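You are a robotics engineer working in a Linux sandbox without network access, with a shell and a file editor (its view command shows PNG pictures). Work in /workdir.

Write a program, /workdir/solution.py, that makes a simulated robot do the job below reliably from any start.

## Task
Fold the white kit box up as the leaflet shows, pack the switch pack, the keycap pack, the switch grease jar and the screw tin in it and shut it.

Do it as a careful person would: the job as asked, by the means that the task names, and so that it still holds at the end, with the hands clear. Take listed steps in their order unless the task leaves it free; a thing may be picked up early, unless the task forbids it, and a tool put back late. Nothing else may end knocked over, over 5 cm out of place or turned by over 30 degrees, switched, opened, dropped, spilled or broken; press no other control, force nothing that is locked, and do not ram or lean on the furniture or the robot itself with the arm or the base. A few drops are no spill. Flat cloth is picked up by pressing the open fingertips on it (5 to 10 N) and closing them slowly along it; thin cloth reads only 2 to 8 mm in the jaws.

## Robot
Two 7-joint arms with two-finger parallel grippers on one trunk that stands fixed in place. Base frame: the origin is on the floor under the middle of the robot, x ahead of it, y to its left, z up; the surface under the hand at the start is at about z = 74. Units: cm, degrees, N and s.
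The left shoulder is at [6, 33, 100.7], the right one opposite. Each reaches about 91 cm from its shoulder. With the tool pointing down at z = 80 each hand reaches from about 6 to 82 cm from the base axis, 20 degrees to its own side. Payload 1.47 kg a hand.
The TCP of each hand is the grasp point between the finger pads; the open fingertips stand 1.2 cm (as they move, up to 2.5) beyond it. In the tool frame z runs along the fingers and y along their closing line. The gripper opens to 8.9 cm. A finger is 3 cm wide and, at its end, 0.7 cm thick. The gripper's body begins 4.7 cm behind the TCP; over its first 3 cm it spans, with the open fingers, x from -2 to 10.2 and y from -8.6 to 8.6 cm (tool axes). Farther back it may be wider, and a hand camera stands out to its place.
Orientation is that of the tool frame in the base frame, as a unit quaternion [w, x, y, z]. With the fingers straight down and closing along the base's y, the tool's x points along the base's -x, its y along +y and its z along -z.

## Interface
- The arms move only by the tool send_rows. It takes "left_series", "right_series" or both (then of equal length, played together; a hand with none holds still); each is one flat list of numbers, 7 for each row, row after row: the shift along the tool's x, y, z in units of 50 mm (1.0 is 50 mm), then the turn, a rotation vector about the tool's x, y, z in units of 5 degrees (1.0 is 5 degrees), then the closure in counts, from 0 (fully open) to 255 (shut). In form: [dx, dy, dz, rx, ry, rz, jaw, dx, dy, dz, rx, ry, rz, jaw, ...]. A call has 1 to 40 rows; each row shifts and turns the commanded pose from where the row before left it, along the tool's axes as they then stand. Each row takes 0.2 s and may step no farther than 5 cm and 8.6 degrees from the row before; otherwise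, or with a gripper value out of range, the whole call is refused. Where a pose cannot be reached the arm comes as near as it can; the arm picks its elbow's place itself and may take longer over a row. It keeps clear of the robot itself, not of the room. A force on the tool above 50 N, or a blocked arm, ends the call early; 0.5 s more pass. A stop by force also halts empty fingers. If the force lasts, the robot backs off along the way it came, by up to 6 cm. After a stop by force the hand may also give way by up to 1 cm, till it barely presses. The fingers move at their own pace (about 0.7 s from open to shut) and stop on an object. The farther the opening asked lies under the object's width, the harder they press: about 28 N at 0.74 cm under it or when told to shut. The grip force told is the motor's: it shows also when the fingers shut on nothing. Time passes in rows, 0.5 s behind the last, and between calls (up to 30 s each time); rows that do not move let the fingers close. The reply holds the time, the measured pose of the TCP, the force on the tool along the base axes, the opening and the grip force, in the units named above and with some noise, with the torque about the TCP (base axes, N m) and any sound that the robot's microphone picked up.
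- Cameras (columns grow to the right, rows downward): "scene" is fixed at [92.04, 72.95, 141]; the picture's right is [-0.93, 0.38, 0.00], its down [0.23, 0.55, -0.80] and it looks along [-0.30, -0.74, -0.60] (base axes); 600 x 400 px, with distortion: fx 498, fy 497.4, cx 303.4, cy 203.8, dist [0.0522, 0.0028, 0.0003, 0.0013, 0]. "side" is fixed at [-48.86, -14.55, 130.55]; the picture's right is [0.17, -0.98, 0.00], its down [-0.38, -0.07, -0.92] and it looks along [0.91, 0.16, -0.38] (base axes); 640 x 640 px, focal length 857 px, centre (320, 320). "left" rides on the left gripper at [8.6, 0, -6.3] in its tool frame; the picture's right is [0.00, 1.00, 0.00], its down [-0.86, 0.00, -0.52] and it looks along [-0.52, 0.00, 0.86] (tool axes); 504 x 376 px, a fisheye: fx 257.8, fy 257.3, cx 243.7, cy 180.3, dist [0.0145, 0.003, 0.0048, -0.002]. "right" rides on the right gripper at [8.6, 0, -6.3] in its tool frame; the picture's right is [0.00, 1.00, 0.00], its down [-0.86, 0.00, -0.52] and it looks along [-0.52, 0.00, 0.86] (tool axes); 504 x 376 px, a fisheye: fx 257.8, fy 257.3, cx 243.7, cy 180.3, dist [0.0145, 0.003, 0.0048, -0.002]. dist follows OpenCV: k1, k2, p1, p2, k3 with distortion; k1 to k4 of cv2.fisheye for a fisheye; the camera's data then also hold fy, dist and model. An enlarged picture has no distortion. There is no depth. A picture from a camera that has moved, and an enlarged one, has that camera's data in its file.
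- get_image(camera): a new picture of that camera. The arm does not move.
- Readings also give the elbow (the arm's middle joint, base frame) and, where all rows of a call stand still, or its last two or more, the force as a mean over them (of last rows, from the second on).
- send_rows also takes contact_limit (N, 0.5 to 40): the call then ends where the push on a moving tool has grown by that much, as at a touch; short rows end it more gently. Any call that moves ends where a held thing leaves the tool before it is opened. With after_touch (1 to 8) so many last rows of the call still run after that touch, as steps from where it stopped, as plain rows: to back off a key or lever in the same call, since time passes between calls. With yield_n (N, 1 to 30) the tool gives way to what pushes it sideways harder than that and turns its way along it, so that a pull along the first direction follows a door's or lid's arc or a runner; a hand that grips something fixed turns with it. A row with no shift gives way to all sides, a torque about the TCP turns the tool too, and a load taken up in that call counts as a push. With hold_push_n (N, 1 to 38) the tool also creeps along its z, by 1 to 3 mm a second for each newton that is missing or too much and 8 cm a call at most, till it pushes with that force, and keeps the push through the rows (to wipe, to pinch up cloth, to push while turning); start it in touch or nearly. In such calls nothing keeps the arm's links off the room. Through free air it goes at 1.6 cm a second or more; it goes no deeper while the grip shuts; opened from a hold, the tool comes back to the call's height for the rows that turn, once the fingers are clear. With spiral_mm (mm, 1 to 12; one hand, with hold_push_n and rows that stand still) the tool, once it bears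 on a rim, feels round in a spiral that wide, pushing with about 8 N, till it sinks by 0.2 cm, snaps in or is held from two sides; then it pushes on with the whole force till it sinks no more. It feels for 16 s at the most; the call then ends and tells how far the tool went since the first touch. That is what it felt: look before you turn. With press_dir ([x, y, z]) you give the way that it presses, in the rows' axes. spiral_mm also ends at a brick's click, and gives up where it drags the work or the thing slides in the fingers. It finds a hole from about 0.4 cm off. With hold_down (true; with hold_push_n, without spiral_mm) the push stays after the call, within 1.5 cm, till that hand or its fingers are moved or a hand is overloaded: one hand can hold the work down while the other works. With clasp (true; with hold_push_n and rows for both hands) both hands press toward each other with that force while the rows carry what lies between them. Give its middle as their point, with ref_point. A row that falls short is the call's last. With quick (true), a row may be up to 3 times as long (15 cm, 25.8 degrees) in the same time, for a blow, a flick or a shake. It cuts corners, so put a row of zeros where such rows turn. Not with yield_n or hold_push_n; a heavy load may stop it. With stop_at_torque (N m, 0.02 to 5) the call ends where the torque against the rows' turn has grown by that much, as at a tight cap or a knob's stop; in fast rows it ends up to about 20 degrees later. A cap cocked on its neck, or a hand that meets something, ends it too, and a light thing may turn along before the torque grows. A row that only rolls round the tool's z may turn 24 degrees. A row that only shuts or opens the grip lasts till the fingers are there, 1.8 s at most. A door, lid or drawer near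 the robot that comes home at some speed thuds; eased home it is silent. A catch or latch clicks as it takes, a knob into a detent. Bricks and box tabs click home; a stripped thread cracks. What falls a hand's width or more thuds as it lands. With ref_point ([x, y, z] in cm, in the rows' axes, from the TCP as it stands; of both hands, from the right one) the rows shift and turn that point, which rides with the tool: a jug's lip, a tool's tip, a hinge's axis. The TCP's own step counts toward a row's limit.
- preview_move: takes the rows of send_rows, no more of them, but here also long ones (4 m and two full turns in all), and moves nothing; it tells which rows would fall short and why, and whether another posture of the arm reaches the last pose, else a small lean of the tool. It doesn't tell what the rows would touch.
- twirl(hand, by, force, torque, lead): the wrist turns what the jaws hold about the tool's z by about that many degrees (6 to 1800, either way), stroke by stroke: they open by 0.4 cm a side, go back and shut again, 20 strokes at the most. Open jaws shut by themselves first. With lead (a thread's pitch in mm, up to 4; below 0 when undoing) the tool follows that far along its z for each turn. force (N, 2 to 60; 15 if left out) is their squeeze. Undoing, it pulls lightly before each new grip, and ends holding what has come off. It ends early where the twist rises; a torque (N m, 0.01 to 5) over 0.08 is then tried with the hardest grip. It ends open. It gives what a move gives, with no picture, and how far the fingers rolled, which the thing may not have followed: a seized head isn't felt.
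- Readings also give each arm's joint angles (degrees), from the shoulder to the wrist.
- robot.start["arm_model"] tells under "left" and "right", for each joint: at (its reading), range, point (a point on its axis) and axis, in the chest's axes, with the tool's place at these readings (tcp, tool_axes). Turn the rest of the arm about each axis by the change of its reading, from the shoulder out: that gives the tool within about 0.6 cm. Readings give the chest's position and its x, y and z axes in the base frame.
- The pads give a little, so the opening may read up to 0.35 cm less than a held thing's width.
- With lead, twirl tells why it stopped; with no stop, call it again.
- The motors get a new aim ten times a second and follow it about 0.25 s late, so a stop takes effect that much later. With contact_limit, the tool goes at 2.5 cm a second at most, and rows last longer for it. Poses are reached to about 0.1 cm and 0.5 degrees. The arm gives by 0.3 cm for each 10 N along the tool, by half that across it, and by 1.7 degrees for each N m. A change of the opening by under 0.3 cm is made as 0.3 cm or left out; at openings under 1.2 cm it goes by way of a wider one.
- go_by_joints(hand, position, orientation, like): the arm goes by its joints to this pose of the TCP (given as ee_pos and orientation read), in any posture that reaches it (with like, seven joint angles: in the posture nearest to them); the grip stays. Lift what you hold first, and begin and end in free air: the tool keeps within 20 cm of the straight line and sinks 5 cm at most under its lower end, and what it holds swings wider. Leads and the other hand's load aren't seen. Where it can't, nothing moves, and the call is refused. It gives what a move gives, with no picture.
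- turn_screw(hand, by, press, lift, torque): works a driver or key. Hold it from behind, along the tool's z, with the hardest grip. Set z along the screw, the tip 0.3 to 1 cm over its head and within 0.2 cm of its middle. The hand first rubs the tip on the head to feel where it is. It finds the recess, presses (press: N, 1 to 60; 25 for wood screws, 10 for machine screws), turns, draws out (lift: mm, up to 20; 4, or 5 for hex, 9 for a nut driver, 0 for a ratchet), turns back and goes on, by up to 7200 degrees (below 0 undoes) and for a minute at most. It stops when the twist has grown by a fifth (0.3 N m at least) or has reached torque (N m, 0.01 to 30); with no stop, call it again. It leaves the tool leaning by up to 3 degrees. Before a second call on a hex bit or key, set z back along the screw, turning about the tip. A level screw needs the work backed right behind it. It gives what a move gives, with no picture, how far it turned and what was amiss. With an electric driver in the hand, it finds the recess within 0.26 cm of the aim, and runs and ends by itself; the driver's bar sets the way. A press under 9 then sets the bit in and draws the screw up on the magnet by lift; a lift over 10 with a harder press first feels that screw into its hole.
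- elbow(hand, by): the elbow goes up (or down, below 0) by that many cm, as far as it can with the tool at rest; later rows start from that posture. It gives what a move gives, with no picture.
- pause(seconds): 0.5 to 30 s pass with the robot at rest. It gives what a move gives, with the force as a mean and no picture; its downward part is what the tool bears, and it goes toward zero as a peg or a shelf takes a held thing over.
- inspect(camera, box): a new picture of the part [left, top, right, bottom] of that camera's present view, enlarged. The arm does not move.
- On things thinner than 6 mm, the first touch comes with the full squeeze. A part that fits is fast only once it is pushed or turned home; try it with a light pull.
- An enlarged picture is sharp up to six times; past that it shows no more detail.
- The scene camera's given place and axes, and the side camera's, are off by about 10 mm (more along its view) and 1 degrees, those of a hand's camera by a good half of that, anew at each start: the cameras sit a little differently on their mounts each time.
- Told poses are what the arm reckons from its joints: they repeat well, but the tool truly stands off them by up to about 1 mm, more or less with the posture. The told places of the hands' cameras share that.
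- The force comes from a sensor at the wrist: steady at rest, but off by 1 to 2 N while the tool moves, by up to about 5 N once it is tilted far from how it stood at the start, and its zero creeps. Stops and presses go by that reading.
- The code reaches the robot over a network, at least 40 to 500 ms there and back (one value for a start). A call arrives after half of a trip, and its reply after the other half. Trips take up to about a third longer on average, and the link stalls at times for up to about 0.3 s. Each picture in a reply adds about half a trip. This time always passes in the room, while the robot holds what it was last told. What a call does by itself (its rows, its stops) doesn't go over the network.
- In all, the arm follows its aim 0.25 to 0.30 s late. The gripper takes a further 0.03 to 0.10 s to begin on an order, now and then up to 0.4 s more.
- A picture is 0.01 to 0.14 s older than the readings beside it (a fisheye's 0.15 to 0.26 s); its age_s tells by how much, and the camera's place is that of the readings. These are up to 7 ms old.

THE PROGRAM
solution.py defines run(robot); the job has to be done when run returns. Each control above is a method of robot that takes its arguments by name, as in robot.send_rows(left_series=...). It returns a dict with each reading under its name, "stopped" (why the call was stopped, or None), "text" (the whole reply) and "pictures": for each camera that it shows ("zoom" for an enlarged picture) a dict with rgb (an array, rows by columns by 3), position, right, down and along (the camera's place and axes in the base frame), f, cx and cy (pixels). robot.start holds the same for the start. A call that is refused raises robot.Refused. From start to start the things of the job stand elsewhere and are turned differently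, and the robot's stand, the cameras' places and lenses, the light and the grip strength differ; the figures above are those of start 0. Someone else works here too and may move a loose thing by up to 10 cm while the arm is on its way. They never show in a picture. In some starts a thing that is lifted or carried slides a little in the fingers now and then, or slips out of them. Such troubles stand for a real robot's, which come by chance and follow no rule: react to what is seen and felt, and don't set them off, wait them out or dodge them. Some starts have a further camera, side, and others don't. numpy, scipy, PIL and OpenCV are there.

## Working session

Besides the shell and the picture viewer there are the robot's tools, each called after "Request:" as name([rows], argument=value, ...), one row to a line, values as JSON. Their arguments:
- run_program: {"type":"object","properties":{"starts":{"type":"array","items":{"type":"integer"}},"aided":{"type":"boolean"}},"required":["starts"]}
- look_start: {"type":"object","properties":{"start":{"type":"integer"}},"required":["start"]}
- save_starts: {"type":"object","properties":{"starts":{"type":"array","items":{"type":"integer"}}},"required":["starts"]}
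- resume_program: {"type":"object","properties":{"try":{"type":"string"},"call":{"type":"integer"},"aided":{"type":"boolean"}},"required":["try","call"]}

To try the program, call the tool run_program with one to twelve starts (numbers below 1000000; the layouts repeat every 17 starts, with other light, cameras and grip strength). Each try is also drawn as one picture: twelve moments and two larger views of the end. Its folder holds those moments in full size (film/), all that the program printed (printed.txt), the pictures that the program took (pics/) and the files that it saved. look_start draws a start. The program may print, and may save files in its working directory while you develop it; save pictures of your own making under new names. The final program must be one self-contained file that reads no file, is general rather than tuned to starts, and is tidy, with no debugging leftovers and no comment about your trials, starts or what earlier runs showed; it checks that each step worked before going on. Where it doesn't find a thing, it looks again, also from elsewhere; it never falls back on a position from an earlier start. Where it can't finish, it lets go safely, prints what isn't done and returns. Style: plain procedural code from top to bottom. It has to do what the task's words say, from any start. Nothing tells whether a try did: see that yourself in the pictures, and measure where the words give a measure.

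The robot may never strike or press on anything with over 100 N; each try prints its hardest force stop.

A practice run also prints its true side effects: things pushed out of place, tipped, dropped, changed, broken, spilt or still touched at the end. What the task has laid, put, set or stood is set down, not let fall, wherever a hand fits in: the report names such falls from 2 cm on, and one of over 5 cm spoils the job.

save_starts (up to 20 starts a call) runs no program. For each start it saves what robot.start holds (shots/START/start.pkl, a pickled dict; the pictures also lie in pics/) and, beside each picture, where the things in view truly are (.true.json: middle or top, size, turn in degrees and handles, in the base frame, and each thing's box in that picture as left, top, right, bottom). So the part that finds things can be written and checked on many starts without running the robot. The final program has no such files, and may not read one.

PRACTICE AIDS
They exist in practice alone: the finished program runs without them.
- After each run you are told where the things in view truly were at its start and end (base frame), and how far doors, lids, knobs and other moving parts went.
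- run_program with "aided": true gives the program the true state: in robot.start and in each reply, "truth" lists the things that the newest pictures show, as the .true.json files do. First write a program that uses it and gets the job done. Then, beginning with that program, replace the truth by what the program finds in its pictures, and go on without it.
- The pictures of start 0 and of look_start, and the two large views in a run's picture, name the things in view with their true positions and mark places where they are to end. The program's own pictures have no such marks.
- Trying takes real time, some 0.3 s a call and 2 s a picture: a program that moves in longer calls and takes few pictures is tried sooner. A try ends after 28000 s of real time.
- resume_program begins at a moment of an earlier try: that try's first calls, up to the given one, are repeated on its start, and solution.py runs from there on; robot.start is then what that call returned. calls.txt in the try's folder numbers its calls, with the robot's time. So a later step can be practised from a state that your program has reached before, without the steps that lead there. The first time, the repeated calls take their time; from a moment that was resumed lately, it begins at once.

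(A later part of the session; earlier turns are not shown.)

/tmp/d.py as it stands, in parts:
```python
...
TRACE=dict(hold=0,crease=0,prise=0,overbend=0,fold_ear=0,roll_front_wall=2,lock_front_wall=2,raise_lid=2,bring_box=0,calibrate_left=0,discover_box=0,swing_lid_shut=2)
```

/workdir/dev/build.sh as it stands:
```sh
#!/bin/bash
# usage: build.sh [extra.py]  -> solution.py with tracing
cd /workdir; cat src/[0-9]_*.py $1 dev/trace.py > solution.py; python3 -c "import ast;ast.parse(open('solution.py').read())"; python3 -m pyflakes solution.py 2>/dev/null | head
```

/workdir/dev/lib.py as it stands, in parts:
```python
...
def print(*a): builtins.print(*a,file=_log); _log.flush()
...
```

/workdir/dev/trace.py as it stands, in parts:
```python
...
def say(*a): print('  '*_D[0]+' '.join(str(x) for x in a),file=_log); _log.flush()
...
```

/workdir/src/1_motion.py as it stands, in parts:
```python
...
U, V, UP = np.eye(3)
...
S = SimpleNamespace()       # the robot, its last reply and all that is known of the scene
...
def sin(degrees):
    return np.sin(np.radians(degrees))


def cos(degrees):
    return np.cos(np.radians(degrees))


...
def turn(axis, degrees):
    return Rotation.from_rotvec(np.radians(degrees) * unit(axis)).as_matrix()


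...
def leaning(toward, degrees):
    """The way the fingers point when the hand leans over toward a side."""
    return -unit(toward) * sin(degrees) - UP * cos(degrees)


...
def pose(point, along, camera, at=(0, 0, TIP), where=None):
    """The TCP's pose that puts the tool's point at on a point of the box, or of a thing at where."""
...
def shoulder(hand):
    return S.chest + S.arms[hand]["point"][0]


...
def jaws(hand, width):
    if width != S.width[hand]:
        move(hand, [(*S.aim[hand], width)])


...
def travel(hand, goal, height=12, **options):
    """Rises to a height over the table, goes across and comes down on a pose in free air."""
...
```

```bash
cd /workdir; ls runs/052_start7/film runs/052_start13/film | tr '\n' ' '; python3 - <<'E'
import cv2,glob,numpy as np
fs=['shots/7/pics/000_side.png','shots/0/pics/000_side.png',sorted(glob.glob('runs/052_start7/film/*'))[-1],sorted(glob.glob('runs/052_start13/film/*'))[-1]]
print(fs)
ims=[cv2.imread(f) for f in fs]; ims=[cv2.resize(i,(int(i.shape[1]*520/i.shape[0]),520)) for i in ims]
r=[np.hstack([ims[0],ims[2]]),np.hstack([ims[1],ims[3]])]; w=min(x.shape[1] for x in r)
cv2.imwrite('dev/m.png',np.vstack([x[:,:w] for x in r]))
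E
```

```text
runs/052_start13/film: 00_0s.png 01_19s.png 02_37s.png 03_56s.png 04_76s.png 05_92s.png 06_114s.png 07_130s.png 08_162s.png 09_194s.png 10_221s.png 11_254s.png  runs/052_start7/film: 00_0s.png 01_20s.png 02_44s.png 03_65s.png 04_91s.png 05_112s.png 06_143s.png 07_181s.png 08_215s.png 09_267s.png 10_315s.png 11_367s.png ['shots/7/pics/000_side.png', 'shots/0/pics/000_side.png', 'runs/052_start7/film/11_367s.png', 'runs/052_start13/film/11_254s.png']
```

View /workdir/dev/m.png

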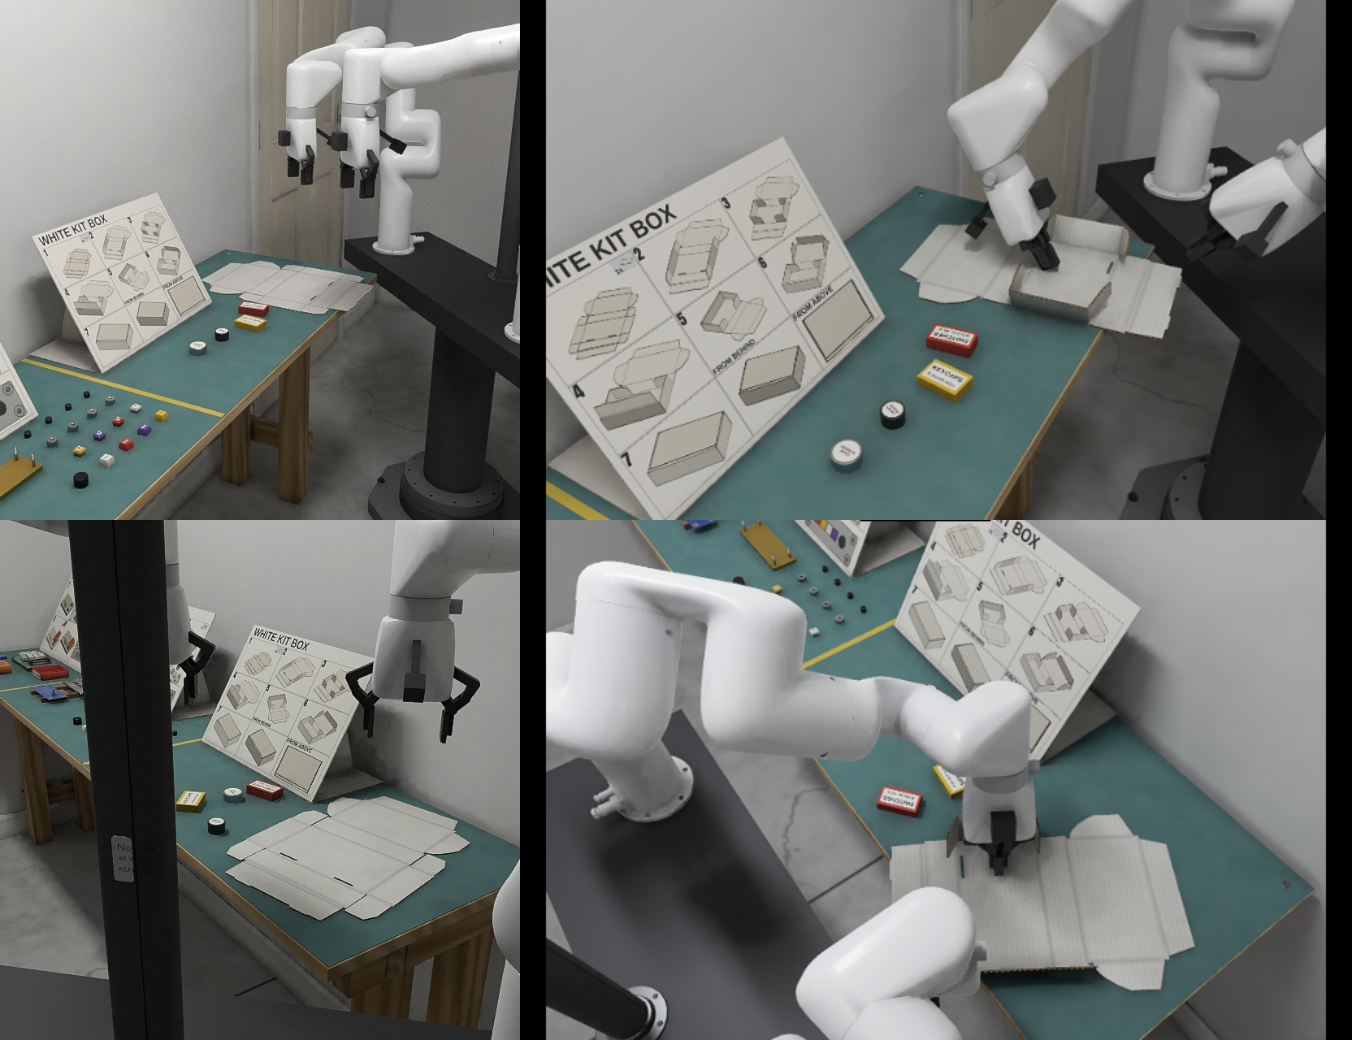

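```bash
cd /workdir; cat > /tmp/d2.py <<'E'

def probe():
    import re
    S.box=np.zeros(3)
    for h,azs in (('right',(35,65)),('left',(-45,-70))):
      jaws(h,0); sh=shoulder(h)
      for az in azs:
        e=np.array([cos(az),sin(az),0])
        for roll in (90,-90,150,-150,0):
          cam=turn(UP,roll)@e
          p0=np.r_[sh[:2],0]+e*40+UP*17
          try: travel(h,pose(p0,-UP,cam),19)
          except Stuck as x: say(h,az,roll,'stuck',x); continue
          res=[]
          for z,l in ((1,0),(1,20),(1,40),(10,0),(10,20),(17,0)):
            along=leaning(-e,l); P=[pose(np.r_[sh[:2],0]+e*(r+27.1*sin(l))+UP*z,along,cam) for r in range(36,9,-1)]
            pos,ax=S.aim[h]; rows=[]
            for p,R in P:
                rows+=[*((p-pos)@ax/5),*(Rotation.from_matrix(ax.T@R).as_rotvec(degrees=True)/5),255]; pos,ax=p,R
            t=S.robot.r.preview_move(**{h+'_series':[float(x) for x in rows]})['text']
            m=re.search(r'rows? (\d+)',t); k=re.search(r'\(row \d+: ([^;]*)',t)
            res.append(f"z{z} l{l}: {37-int(m.group(1)) if m else '-'} {k.group(1)[-22:] if k else t[:60]}")
            if roll==90 and z==1 and l==0: say(t[:400])
          say(h,az,'roll',roll,np.round(S.reply[h+'_joint angles']).astype(int).tolist(),' | '.join(res))
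      travel(h,pose(np.r_[sh[:2],0]+(40,0,22),-UP,U),24)
STEPS=['probe']; TRACE={}
E
dev/build.sh /tmp/d2.py
```

```text
(no output)
```

Request:
run_program(starts=[1])

```text
start 1: the program ran to its end; ended at 184 s after 164 calls; force stops 0; side effects: none; picture: runs/053_start1/film.png
truly, at the start (base frame, cm): white kit box middle [57.2, -13.8, 74.1], turned -135.0 degrees; switch pack middle [80.0, 8.3, 74.9], turned -21.0 degrees; white kit box inside top [57.3, -13.9, 74.3], turned -135.0 degrees; keycap pack middle [66.4, 7.5, 74.8], turned 141.0 degrees; switch grease jar middle [86.8, 14.8, 75.0], turned -174.0 degrees; screw tin middle [75.9, -1.9, 74.8], turned -38.0 degrees; white kit box right front ear middle [42.1, -16.5, 74.1], turned to -0.0 degrees (shut 90.0, open 0.0); white kit box right side middle [48.3, -22.7, 74.1], turned to 0.0 degrees (shut 90.0, open 0.0); white kit box front wall middle [51.1, -7.7, 74.1], turned to -0.0 degrees (shut 90.0, open 0.0); white kit box wall top middle [49.2, -5.8, 74.1], turned to -0.0 degrees (shut 90.0, open 0.0); white kit box right back ear middle [54.3, -28.7, 74.1], turned to 0.0 degrees (shut 90.0, open 0.0); white kit box inner wall middle [47.3, -3.9, 74.1], turned to -0.0 degrees (shut 90.0, open 0.0); white kit box back wall middle [63.2, -19.9, 74.1], turned to -0.0 degrees (shut 90.0, open 0.0); white kit box right lid wing middle [61.0, -33.9, 74.1], turned to 0.0 degrees (shut 90.0, open 0.0); white kit box left front ear middle [59.9, 1.3, 74.1], turned to -0.0 degrees (shut 90.0, open 0.0); white kit box lid middle [68.9, -25.6, 74.1], turned to -0.0 degrees (shut 90.0, open 0.0)
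truly, at the end (base frame, cm): white kit box middle [57.2, -13.8, 74.1], turned -135.0 degrees; switch pack middle [80.0, 8.3, 74.9], turned -21.0 degrees; white kit box inside top [57.3, -13.9, 74.3], turned -135.0 degrees; keycap pack middle [66.4, 7.5, 74.8], turned 141.0 degrees; switch grease jar middle [86.8, 14.8, 75.0], turned -174.0 degrees; screw tin middle [75.9, -1.9, 74.8], turned -38.0 degrees; white kit box right back ear middle [54.3, -28.7, 74.1], turned to 0.0 degrees (shut 90.0, open 0.0); white kit box right side middle [48.3, -22.7, 74.1], turned to 0.0 degrees (shut 90.0, open 0.0); white kit box right lid wing middle [61.0, -33.9, 74.1], turned to 0.0 degrees (shut 90.0, open 0.0); white kit box right front ear middle [42.1, -16.5, 74.1], turned to -0.0 degrees (shut 90.0, open 0.0); white kit box back wall middle [63.2, -19.9, 74.1], turned to -0.0 degrees (shut 90.0, open 0.0); white kit box lid middle [68.9, -25.6, 74.1], turned to -0.0 degrees (shut 90.0, open 0.0); white kit box front wall middle [51.1, -7.7, 74.1], turned to -0.0 degrees (shut 90.0, open 0.0); white kit box wall top middle [49.2, -5.8, 74.1], turned to -0.0 degrees (shut 90.0, open 0.0); white kit box lid flap middle [74.3, -31.0, 74.1], turned to 0.0 degrees (shut 90.0, open 0.0); white kit box inner wall middle [47.3, -3.9, 74.1], turned to -0.0 degrees (shut 90.0, open 0.0)
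truly, parts that move: white kit box right front ear turns from 90 (shut) to 0 (open) degrees: -0 at the start, -0 to -0 on the way, -0 at the end; white kit box right side turns from 90 (shut) to 0 (open) degrees: 0 at the start, 0 to 0 on the way, 0 at the end; white kit box front wall turns from 90 (shut) to 0 (open) degrees: -0 at the start, -0 to -0 on the way, -0 at the end; white kit box wall top turns from 90 (shut) to 0 (open) degrees: -0 at the start, -0 to -0 on the way, -0 at the end; white kit box right back ear turns from 90 (shut) to 0 (open) degrees: 0 at the start, 0 to 0 on the way, 0 at the end; white kit box inner wall turns from 90 (shut) to 0 (open) degrees: -0 at the start, -0 to -0 on the way, -0 at the end; white kit box back wall turns from 90 (shut) to 0 (open) degrees: -0 at the start, -0 to -0 on the way, -0 at the end; white kit box right lid wing turns from 90 (shut) to 0 (open) degrees: 0 at the start, 0 to 0 on the way, 0 at the end
```

```bash
cd /workdir; cut -c1-420 runs/053_start1/log.txt
```

```text
=== STEP 0 probe call 0 t 0.0
right hand would fall short: row 20, 21, 22, 23, 24, 25, 26, 27 (row 20: joint 4 at its end (1 is at the shoulder); short by 1.0 cm and 0.0 degrees; no clear posture reaches the last pose from here; it does with the tool turned by [-17.0, 25.0, 0.0] degrees about the base axes)
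right 35 roll 90 [62, -12, -26, 134, -6, 57, -85] z1 l0: 17 (1 is at the shoulder) | z1 l20: 13  meet the robot's body | z1 l40: 10  meet the robot's body | z10 l0: 12  meet the robot's body | z10 l20: 14 (1 is at the shoulder) | z17 l0: 12  meet the robot's body
right 35 roll -90 [43, -11, -7, 134, -2, 56, 92] z1 l0: 17 (1 is at the shoulder) | z1 l20: 17  meet the robot's body | z1 l40: 10  meet the robot's body | z10 l0: 12  meet the robot's body | z10 l20: 14 (1 is at the shoulder) | z17 l0: 12  meet the robot's body
right 35 roll 150 [68, -13, -32, 134, -8, 57, -143] z1 l0: 17 (1 is at the shoulder) | z1 l20: 11  meet the robot's body | z1 l40: 10  meet the robot's body | z10 l0: 14  meet the robot's body | z10 l20: 14 (1 is at the shoulder) | z17 l0: 14  meet the robot's body
right 35 roll -150 [38, -11, -3, 134, -1, 57, 151] z1 l0: 20 (1 is at the shoulder) | z1 l20: 18 (1 is at the shoulder) | z1 l40: 15  meet the robot's body | z10 l0: 14  meet the robot's body | z10 l20: 17 (1 is at the shoulder) | z17 l0: 16  meet the robot's body
right 35 roll 0 [53, -12, -17, 134, -4, 57, 3] z1 l0: 17 (1 is at the shoulder) | z1 l20: 11  meet the robot's body | z1 l40: 10  meet the robot's body | z10 l0: 12  meet the robot's body | z10 l20: 14 (1 is at the shoulder) | z17 l0: 12  meet the robot's body
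right hand would fall short: row 20, 21, 22, 23, 24, 25, 26, 27 (row 20: joint 4 at its end (1 is at the shoulder); short by 1.0 cm and 0.0 degrees; no clear posture reaches the last pose from here; it does with the tool turned by [-14.0, 6.0, 0.0] degrees about the base axes)
right 65 roll 90 [78, -11, -12, 134, -3, 57, -88] z1 l0: 17 (1 is at the shoulder) | z1 l20: 17  meet the robot's body | z1 l40: 10  meet the robot's body | z10 l0: 12  meet the robot's body | z10 l20: 14 (1 is at the shoulder) | z17 l0: 12  meet the robot's body
right 65 roll -90 [61, -11, 4, 134, 1, 57, 89] z1 l0: 18  meet the robot's body | z1 l20: 17  meet the robot's body | z1 l40: 10  meet the robot's body | z10 l0: 12  meet the robot's body | z10 l20: 14 (1 is at the shoulder) | z17 l0: 11  meet the robot's body
right 65 roll 150 [84, -12, -18, 134, -4, 57, -147] z1 l0: 17 (1 is at the shoulder) | z1 l20: 14  meet the robot's body | z1 l40: 10  meet the robot's body | z10 l0: 14  meet the robot's body | z10 l20: 14 (1 is at the shoulder) | z17 l0: 15  meet the robot's body
right 65 roll -150 [56, -11, 9, 135, 2, 56, 148] z1 l0: 20  meet the robot's body | z1 l20: 14  meet the robot's body | z1 l40: 15  meet the robot's body | z10 l0: 15  meet the robot's body | z10 l20: 18  meet the robot's body | z17 l0: 15  meet the robot's body
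right 65 roll 0 [70, -11, -5, 134, -1, 57, 0] z1 l0: 17 (1 is at the shoulder) | z1 l20: 17  meet the robot's body | z1 l40: 10  meet the robot's body | z10 l0: 12  meet the robot's body | z10 l20: 14 (1 is at the shoulder) | z17 l0: 12  meet the robot's body
left hand would fall short: row 19, 20, 21, 22, 23, 24, 25, 26, 27 (row 19: the arm would meet the robot's body; short by 1.0 cm and 0.0 degrees; no clear posture reaches the last pose from here; it does with the tool turned by [21.0, 21.0, 0.0] degrees about the base axes)
left -45 roll 90 [41, -11, 4, 134, 1, 57, 89] z1 l0: 18  meet the robot's body | z1 l20: 17  meet the robot's body | z1 l40: 10  meet the robot's body | z10 l0: 12  meet the robot's body | z10 l20: 14 (1 is at the shoulder) | z17 l0: 11  meet the robot's body
left -45 roll -90 [58, -12, -12, 135, -3, 56, -88] z1 l0: 17 (1 is at the shoulder) | z1 l20: 14  meet the robot's body | z1 l40: 10  meet the robot's body | z10 l0: 12  meet the robot's body | z10 l20: 14 (1 is at the shoulder) | z17 l0: 12  meet the robot's body
left -45 roll 150 [35, -11, 9, 134, 2, 57, 148] z1 l0: 20  meet the robot's body | z1 l20: 19 (1 is at the shoulder) | z1 l40: 15  meet the robot's body | z10 l0: 15  meet the robot's body | z10 l20: 18  meet the robot's body | z17 l0: 15  meet the robot's body
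left -45 roll -150 [64, -12, -18, 134, -4, 57, -147] z1 l0: 17 (1 is at the shoulder) | z1 l20: 13  meet the robot's body | z1 l40: 10  meet the robot's body | z10 l0: 14  meet the robot's body | z10 l20: 14 (1 is at the shoulder) | z17 l0: 15  meet the robot's body
left -45 roll 0 [50, -11, -5, 135, -1, 56, 1] z1 l0: 17 (1 is at the shoulder) | z1 l20: 16  meet the robot's body | z1 l40: 10  meet the robot's body | z10 l0: 12  meet the robot's body | z10 l20: 14 (1 is at the shoulder) | z17 l0: 12  meet the robot's body
left hand would fall short: row 19, 20, 21, 22, 23, 24, 25, 26, 27 (row 19: the arm would meet the robot's body; short by 0.9 cm and 0.0 degrees; no clear posture reaches the last pose from here; it does with the tool turned by [14.0, 5.0, 0.0] degrees about the base axes)
left -70 roll 90 [52, -11, 17, 134, 4, 57, 86] z1 l0: 18  meet the robot's body | z1 l20: 17  meet the robot's body | z1 l40: 10  meet the robot's body | z10 l0: 12  meet the robot's body | z10 l20: 14 (1 is at the shoulder) | z17 l0: 11  meet the robot's body
left -70 roll -90 [69, -11, 1, 134, 0, 57, -90] z1 l0: 17 (1 is at the shoulder) | z1 l20: 17  meet the robot's body | z1 l40: 10  meet the robot's body | z10 l0: 12  meet the robot's body | z10 l20: 14 (1 is at the shoulder) | z17 l0: 11  meet the robot's body
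left -70 roll 150 [49, -12, 20, 134, 5, 57, 146] z1 l0: 20  meet the robot's body | z1 l20: 18 (1 is at the shoulder) | z1 l40: 15  meet the robot's body | z10 l0: 14  meet the robot's body | z10 l20: 16 (1 is at the shoulder) | z17 l0: 15  meet the robot's body
left -70 roll -150 [74, -11, -4, 134, -1, 57, -150] z1 l0: 17 (1 is at the shoulder) | z1 l20: 14  meet the robot's body | z1 l40: 15  meet the robot's body | z10 l0: 14  meet the robot's body | z10 l20: 14 (1 is at the shoulder) | z17 l0: 15  meet the robot's body
left -70 roll 0 [62, -11, 7, 134, 2, 57, -1] z1 l0: 18  meet the robot's body | z1 l20: 17  meet the robot's body | z1 l40: 15  meet the robot's body | z10 l0: 12  meet the robot's body | z10 l20: 14 (1 is at the shoulder) | z17 l0: 12  meet the robot's body
END {'calls': 44, 'pics': 0} t 183.9 real 337 
```

```bash
cd /workdir; ls; wc -l src/*.py dev/*.py; cat src/1_motion.py
```

```text
dev
pics
runs
shots
solution.py
src
start0
  272 src/1_motion.py
  183 src/2_vision.py
  116 src/3_track.py
  291 src/4_fold.py
   48 src/6_shut.py
   26 dev/fitc.py
   17 dev/geom.py
    3 dev/k.py
   12 dev/lay.py
  369 dev/lib.py
   14 dev/mont.py
   16 dev/o2.py
   20 dev/o3.py
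   13 dev/o4.py
   30 dev/ortho.py
   17 dev/summ.py
   29 dev/tab.py
   64 dev/trace.py
   31 dev/v.py
 1571 total
"""Fold the white kit box, pack the four things in it and shut it.

Places are given in the box's frame, in cm: the origin lies on the table under the middle of the
base, U points to the box's right, V back toward the lid and UP up.
"""
from types import SimpleNamespace

import cv2
import numpy as np
from scipy.ndimage import gaussian_filter1d
from scipy.optimize import least_squares
from scipy.spatial import cKDTree
from scipy.spatial.transform import Rotation

U, V, UP = np.eye(3)
TABLE_Z = 74.0
CARD = 0.3                  # thickness of the card
WALL = 5.05                 # height of the folded walls
OPEN = 8.89                 # widest opening of the jaws
TIP = 2.43                  # the shut fingertips stand this far beyond the TCP
FINGER = 1.5                # half the width of a finger

S = SimpleNamespace()       # the robot, its last reply and all that is known of the scene


class Stuck(Exception):
    """A step could not be done."""


# ---------------------------------------------------------------------------------- geometry

def sin(degrees):
    return np.sin(np.radians(degrees))


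def cos(degrees):
    return np.cos(np.radians(degrees))


def unit(vector):
    return np.asarray(vector, float) / np.linalg.norm(vector)


def turn(axis, degrees):
    return Rotation.from_rotvec(np.radians(degrees) * unit(axis)).as_matrix()


def span(first, last, step):
    """Values from first to last, both included, at most step apart."""
    return np.linspace(first, last, int(np.ceil(abs(last - first) / step)) + 1)


def placed(points, where):
    """Points of a thing that stands on the table at where = (x, y, yaw), in the base frame."""
    return np.asarray(points, float) @ turn(UP, where[2]).T + (where[0], where[1], TABLE_Z)


def local(points, where):
    """The inverse of placed."""
    return (np.asarray(points, float) - (where[0], where[1], TABLE_Z)) @ turn(UP, where[2])


def leaning(toward, degrees):
    """The way the fingers point when the hand leans over toward a side."""
    return -unit(toward) * sin(degrees) - UP * cos(degrees)


def spoke(out, degrees):
    """The direction of a panel that pointed out when flat, once it is folded up by degrees."""
    return out * cos(degrees) + UP * sin(degrees)


def swung(points, hinge, out, degrees):
    """Where points of such a panel get to."""
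    return hinge + (points - hinge) @ turn(np.cross(out, UP), degrees).T


def apart(first, second):
    """How far two places (x, y, yaw) of the box differ, in cm at its far parts."""
    return np.linalg.norm(placed([20 * V, -15 * V], first) - placed([20 * V, -15 * V], second), axis=1).max()


def pose(point, along, camera, at=(0, 0, TIP), where=None):
    """The TCP's pose that puts the tool's point at on a point of the box, or of a thing at where."""
    where = S.box if where is None else where
    z = unit(along)
    x = unit(camera - z * (z @ camera))
    axes = turn(UP, where[2]) @ np.column_stack([x, np.cross(z, x), z])
    return placed(point, where) - axes @ at, axes


def tip_length(width):
    """How far the fingertips stand beyond the TCP at an opening."""
    return np.sqrt(5.5 ** 2 - (3.55 - (OPEN - width) / 2) ** 2) - 3.0


# ---------------------------------------------------------------------------------- the arms

def measured(hand):
    w, x, y, z = S.reply[hand + "_orientation"]
    return np.array(S.reply[hand + "_ee_pos"], float), Rotation.from_quat([x, y, z, w]).as_matrix()


def tip(hand, at=(0, 0, TIP)):
    position, axes = measured(hand)
    return local(position + axes @ at, S.box)


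def force(hand):
    return np.array(S.reply[hand + "_ft_force"]) @ turn(UP, S.box[2])


def opening(hand):
    return S.reply[hand + "_grip_width"]


def shoulder(hand):
    return S.chest + S.arms[hand]["point"][0]


def forward(hand, joints):
    """The TCP's position and axes at these joint angles, and the Jacobian there."""
    arm = S.arms[hand]
    axes, shift, points, spins = np.eye(3), S.chest, [], []
    for point, axis, at, angle in zip(arm["point"], arm["axis"], arm["at"], joints):
        points.append(axes @ point + shift)
        spins.append(axes @ axis)
        axes = axes @ turn(axis, angle - at)
        shift = points[-1] - axes @ point
    position = axes @ arm["tcp"] + shift
    jacobian = np.hstack([np.cross(spins, position - np.array(points)), spins]).T
    return position, axes @ np.transpose(arm["tool_axes"]), jacobian


def give(hand):
    """The matrix of how far the tool gives under a force, in cm per N along the base axes."""
    jacobian = forward(hand, S.reply[hand + "_joint angles"])[2][:3]
    return jacobian @ jacobian.T / 80000 + 0.0175 * np.eye(3)


def loaded(hand, goal, load):
    """The pose to command so that the tool stays at goal while load pushes on it."""
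    return (goal[0] - S.give[hand] @ turn(UP, S.box[2]) @ load, *goal[1:])


def reaches(hand, goal):
    """Whether the wrist can get to where this pose needs it, with the arm still a little bent."""
    along = goal[1][:, 2]
    arm = goal[0] - 24.7 * along - shoulder(hand)
    return np.hypot(np.linalg.norm(np.cross(arm, along)) - 7.6, arm @ along) < 63


def in_reach(hand, point, along, camera, where=None):
    """The fingers' direction along, tipped toward the shoulder by as little as reaching a point needs."""
    toward = local(shoulder(hand), S.box if where is None else where) - point
    for degrees in range(0, 46, 3):
        tipped = turn(np.cross(UP, toward), degrees) @ along
        if reaches(hand, pose(point, tipped, camera, where=where)):
            return tipped
    raise Stuck(f"a place is out of the {hand} hand's reach")


def move(hand, poses, step=4.0, degrees=8.0, holding=False, **options):
    """Goes through poses (position, axes[, opening]); returns why it was stopped, or ''."""
    position, axes = S.aim[hand]
    width, rows = S.width[hand], []
    for goal in poses:
        width = goal[2] if len(goal) > 2 else width
        spin = Rotation.from_matrix(axes.T @ goal[1]).as_rotvec()
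        count = max(np.linalg.norm(goal[0] - position) / step, np.degrees(np.linalg.norm(spin)) / degrees)
        for part in np.linspace(0, 1, max(1, int(np.ceil(count - 1e-6))) + 1)[1:]:
            rows.append((position + (goal[0] - position) * part,
                         axes @ Rotation.from_rotvec(spin * part).as_matrix(), width))
        position, axes = goal[:2]
    for first in range(0, len(rows), 40):
        series, track = [], [S.aim[hand][0]]
        for position, axes, width in rows[first:first + 40]:
            before, frame = S.aim[hand]
            spin = Rotation.from_matrix(frame.T @ axes).as_rotvec(degrees=True)
            closure = np.clip(round(255 * (1 - width / OPEN)), 0, 255)
            series += [*((position - before) @ frame / 5), *(spin / 5), closure]
            S.aim[hand], S.width[hand] = (position, axes), width
            track.append(position)
        S.reply = S.robot.send_rows(**{hand + "_series": [float(n) for n in series]}, **options)
        S.clicks += sum(line.count("click") for line in S.reply["text"].splitlines() if line.startswith("heard"))
        why = S.reply["stopped"] or ("out of reach" if "out of reach" in S.reply["text"] else "")
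        if why:
            S.aim[hand] = measured(hand)
            if "left the tool" in why and not holding:
                done = first + int(why.split("row ")[1].split()[0]) - 1
                return move(hand, rows[done:], step, degrees, **options)
            return why
    return ""


def shift(hand, by, **options):
    position, axes = S.aim[hand]
    return move(hand, [(position + turn(UP, S.box[2]) @ by, axes)], **options)


def jaws(hand, width):
    if width != S.width[hand]:
        move(hand, [(*S.aim[hand], width)])


def route(hand, start, goal):
    """Poses from start to goal, rolling the way round that keeps the last joint in its range."""
    swing = Rotation.align_vectors([goal[1][:, 2]], [start[1][:, 2]])[0]
    roll = Rotation.from_matrix((swing.as_matrix() @ start[1]).T @ goal[1]).as_rotvec(degrees=True)[2]
    ways = []
    for angle in (roll, roll - np.copysign(360, roll)):
        count = max(abs(angle) / 7.5, np.linalg.norm(goal[0] - start[0]) / 4, swing.magnitude() / 0.1)
        poses = [(start[0] + (goal[0] - start[0]) * part,
                  Rotation.from_rotvec(swing.as_rotvec() * part).as_matrix() @ start[1] @ turn(UP, angle * part))
                 for part in np.linspace(0, 1, int(count * 1.15) + 2)[1:]]
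        joints = np.array(S.reply[hand + "_joint angles"], float)
        for position, axes in poses + poses[-1:]:
            now, frame, jacobian = forward(hand, joints)
            jacobian[3:] *= 20
            error = np.r_[position - now, 20 * Rotation.from_matrix(axes @ frame.T).as_rotvec()]
            joints += np.degrees(jacobian.T @ np.linalg.solve(jacobian @ jacobian.T + 4 * np.eye(6), error))
        ways.append((abs(joints[6]), poses))
        if abs(joints[6]) < 160:
            break
    return min(ways, key=lambda way: way[0])[1]


def travel(hand, goal, height=12, **options):
    """Rises to a height over the table, goes across and comes down on a pose in free air."""
    start, above = [(np.r_[position[:2], max(position[2], TABLE_Z + height)], axes)
                    for position, axes in (S.aim[hand], goal[:2])]
    down = [(np.r_[goal[0][:2], z], goal[1]) for z in span(above[0][2], goal[0][2], 2.5)]
    why = move(hand, [start, start] + route(hand, start, above) + down + [goal[:2]], 4.9, 8.5, **options)
    if why and "left the tool" not in why:
        raise Stuck(f"the {hand} hand could not get to its place ({why})")
    if not why:
        S.aim[hand] = measured(hand)
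        if np.linalg.norm(S.aim[hand][0] - goal[0]) > 0.05:
            move(hand, [goal[:2]])
        S.give[hand] = give(hand)
    return why


def touch(hand, depth, limit=2.5, **options):
    """Lowers the hand till it touches something, by depth at the most; tells whether it did."""
    return bool(shift(hand, -UP * depth, step=0.4, contact_limit=limit, **options))


def bear_down(hand, newtons):
    """Presses straight down and keeps pressing while the other hand works."""
    way = -unit(give(hand) @ UP)
    move(hand, [S.aim[hand]] * 5, hold_push_n=float(newtons * -way[2]), hold_down=True,
         press_dir=[float(n) for n in way @ S.aim[hand][1]])
    S.give[hand] = give(hand)
    S.aim[hand] = loaded(hand, measured(hand), UP * (force(hand) @ UP))


def lift_off(hand, height=2):
    """Takes the load off the tool the way it was put on, then raises it."""
    position, axes = measured(hand)
    move(hand, [(position, axes), (position + UP * height, axes)], step=1)
    S.aim[hand] = measured(hand)


def wake(robot):
    S.robot, S.reply = robot, robot.start
    S.arms, S.chest = robot.start["arm_model"], np.array(robot.start["chest position"], float)
    S.aim = {hand: measured(hand) for hand in ("left", "right")}
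    S.give = {hand: give(hand) for hand in S.aim}
    S.width = {hand: OPEN for hand in S.aim}
    S.mount = {hand: np.zeros(6) for hand in S.aim}
    S.box, S.clicks = np.zeros(3), 0
```

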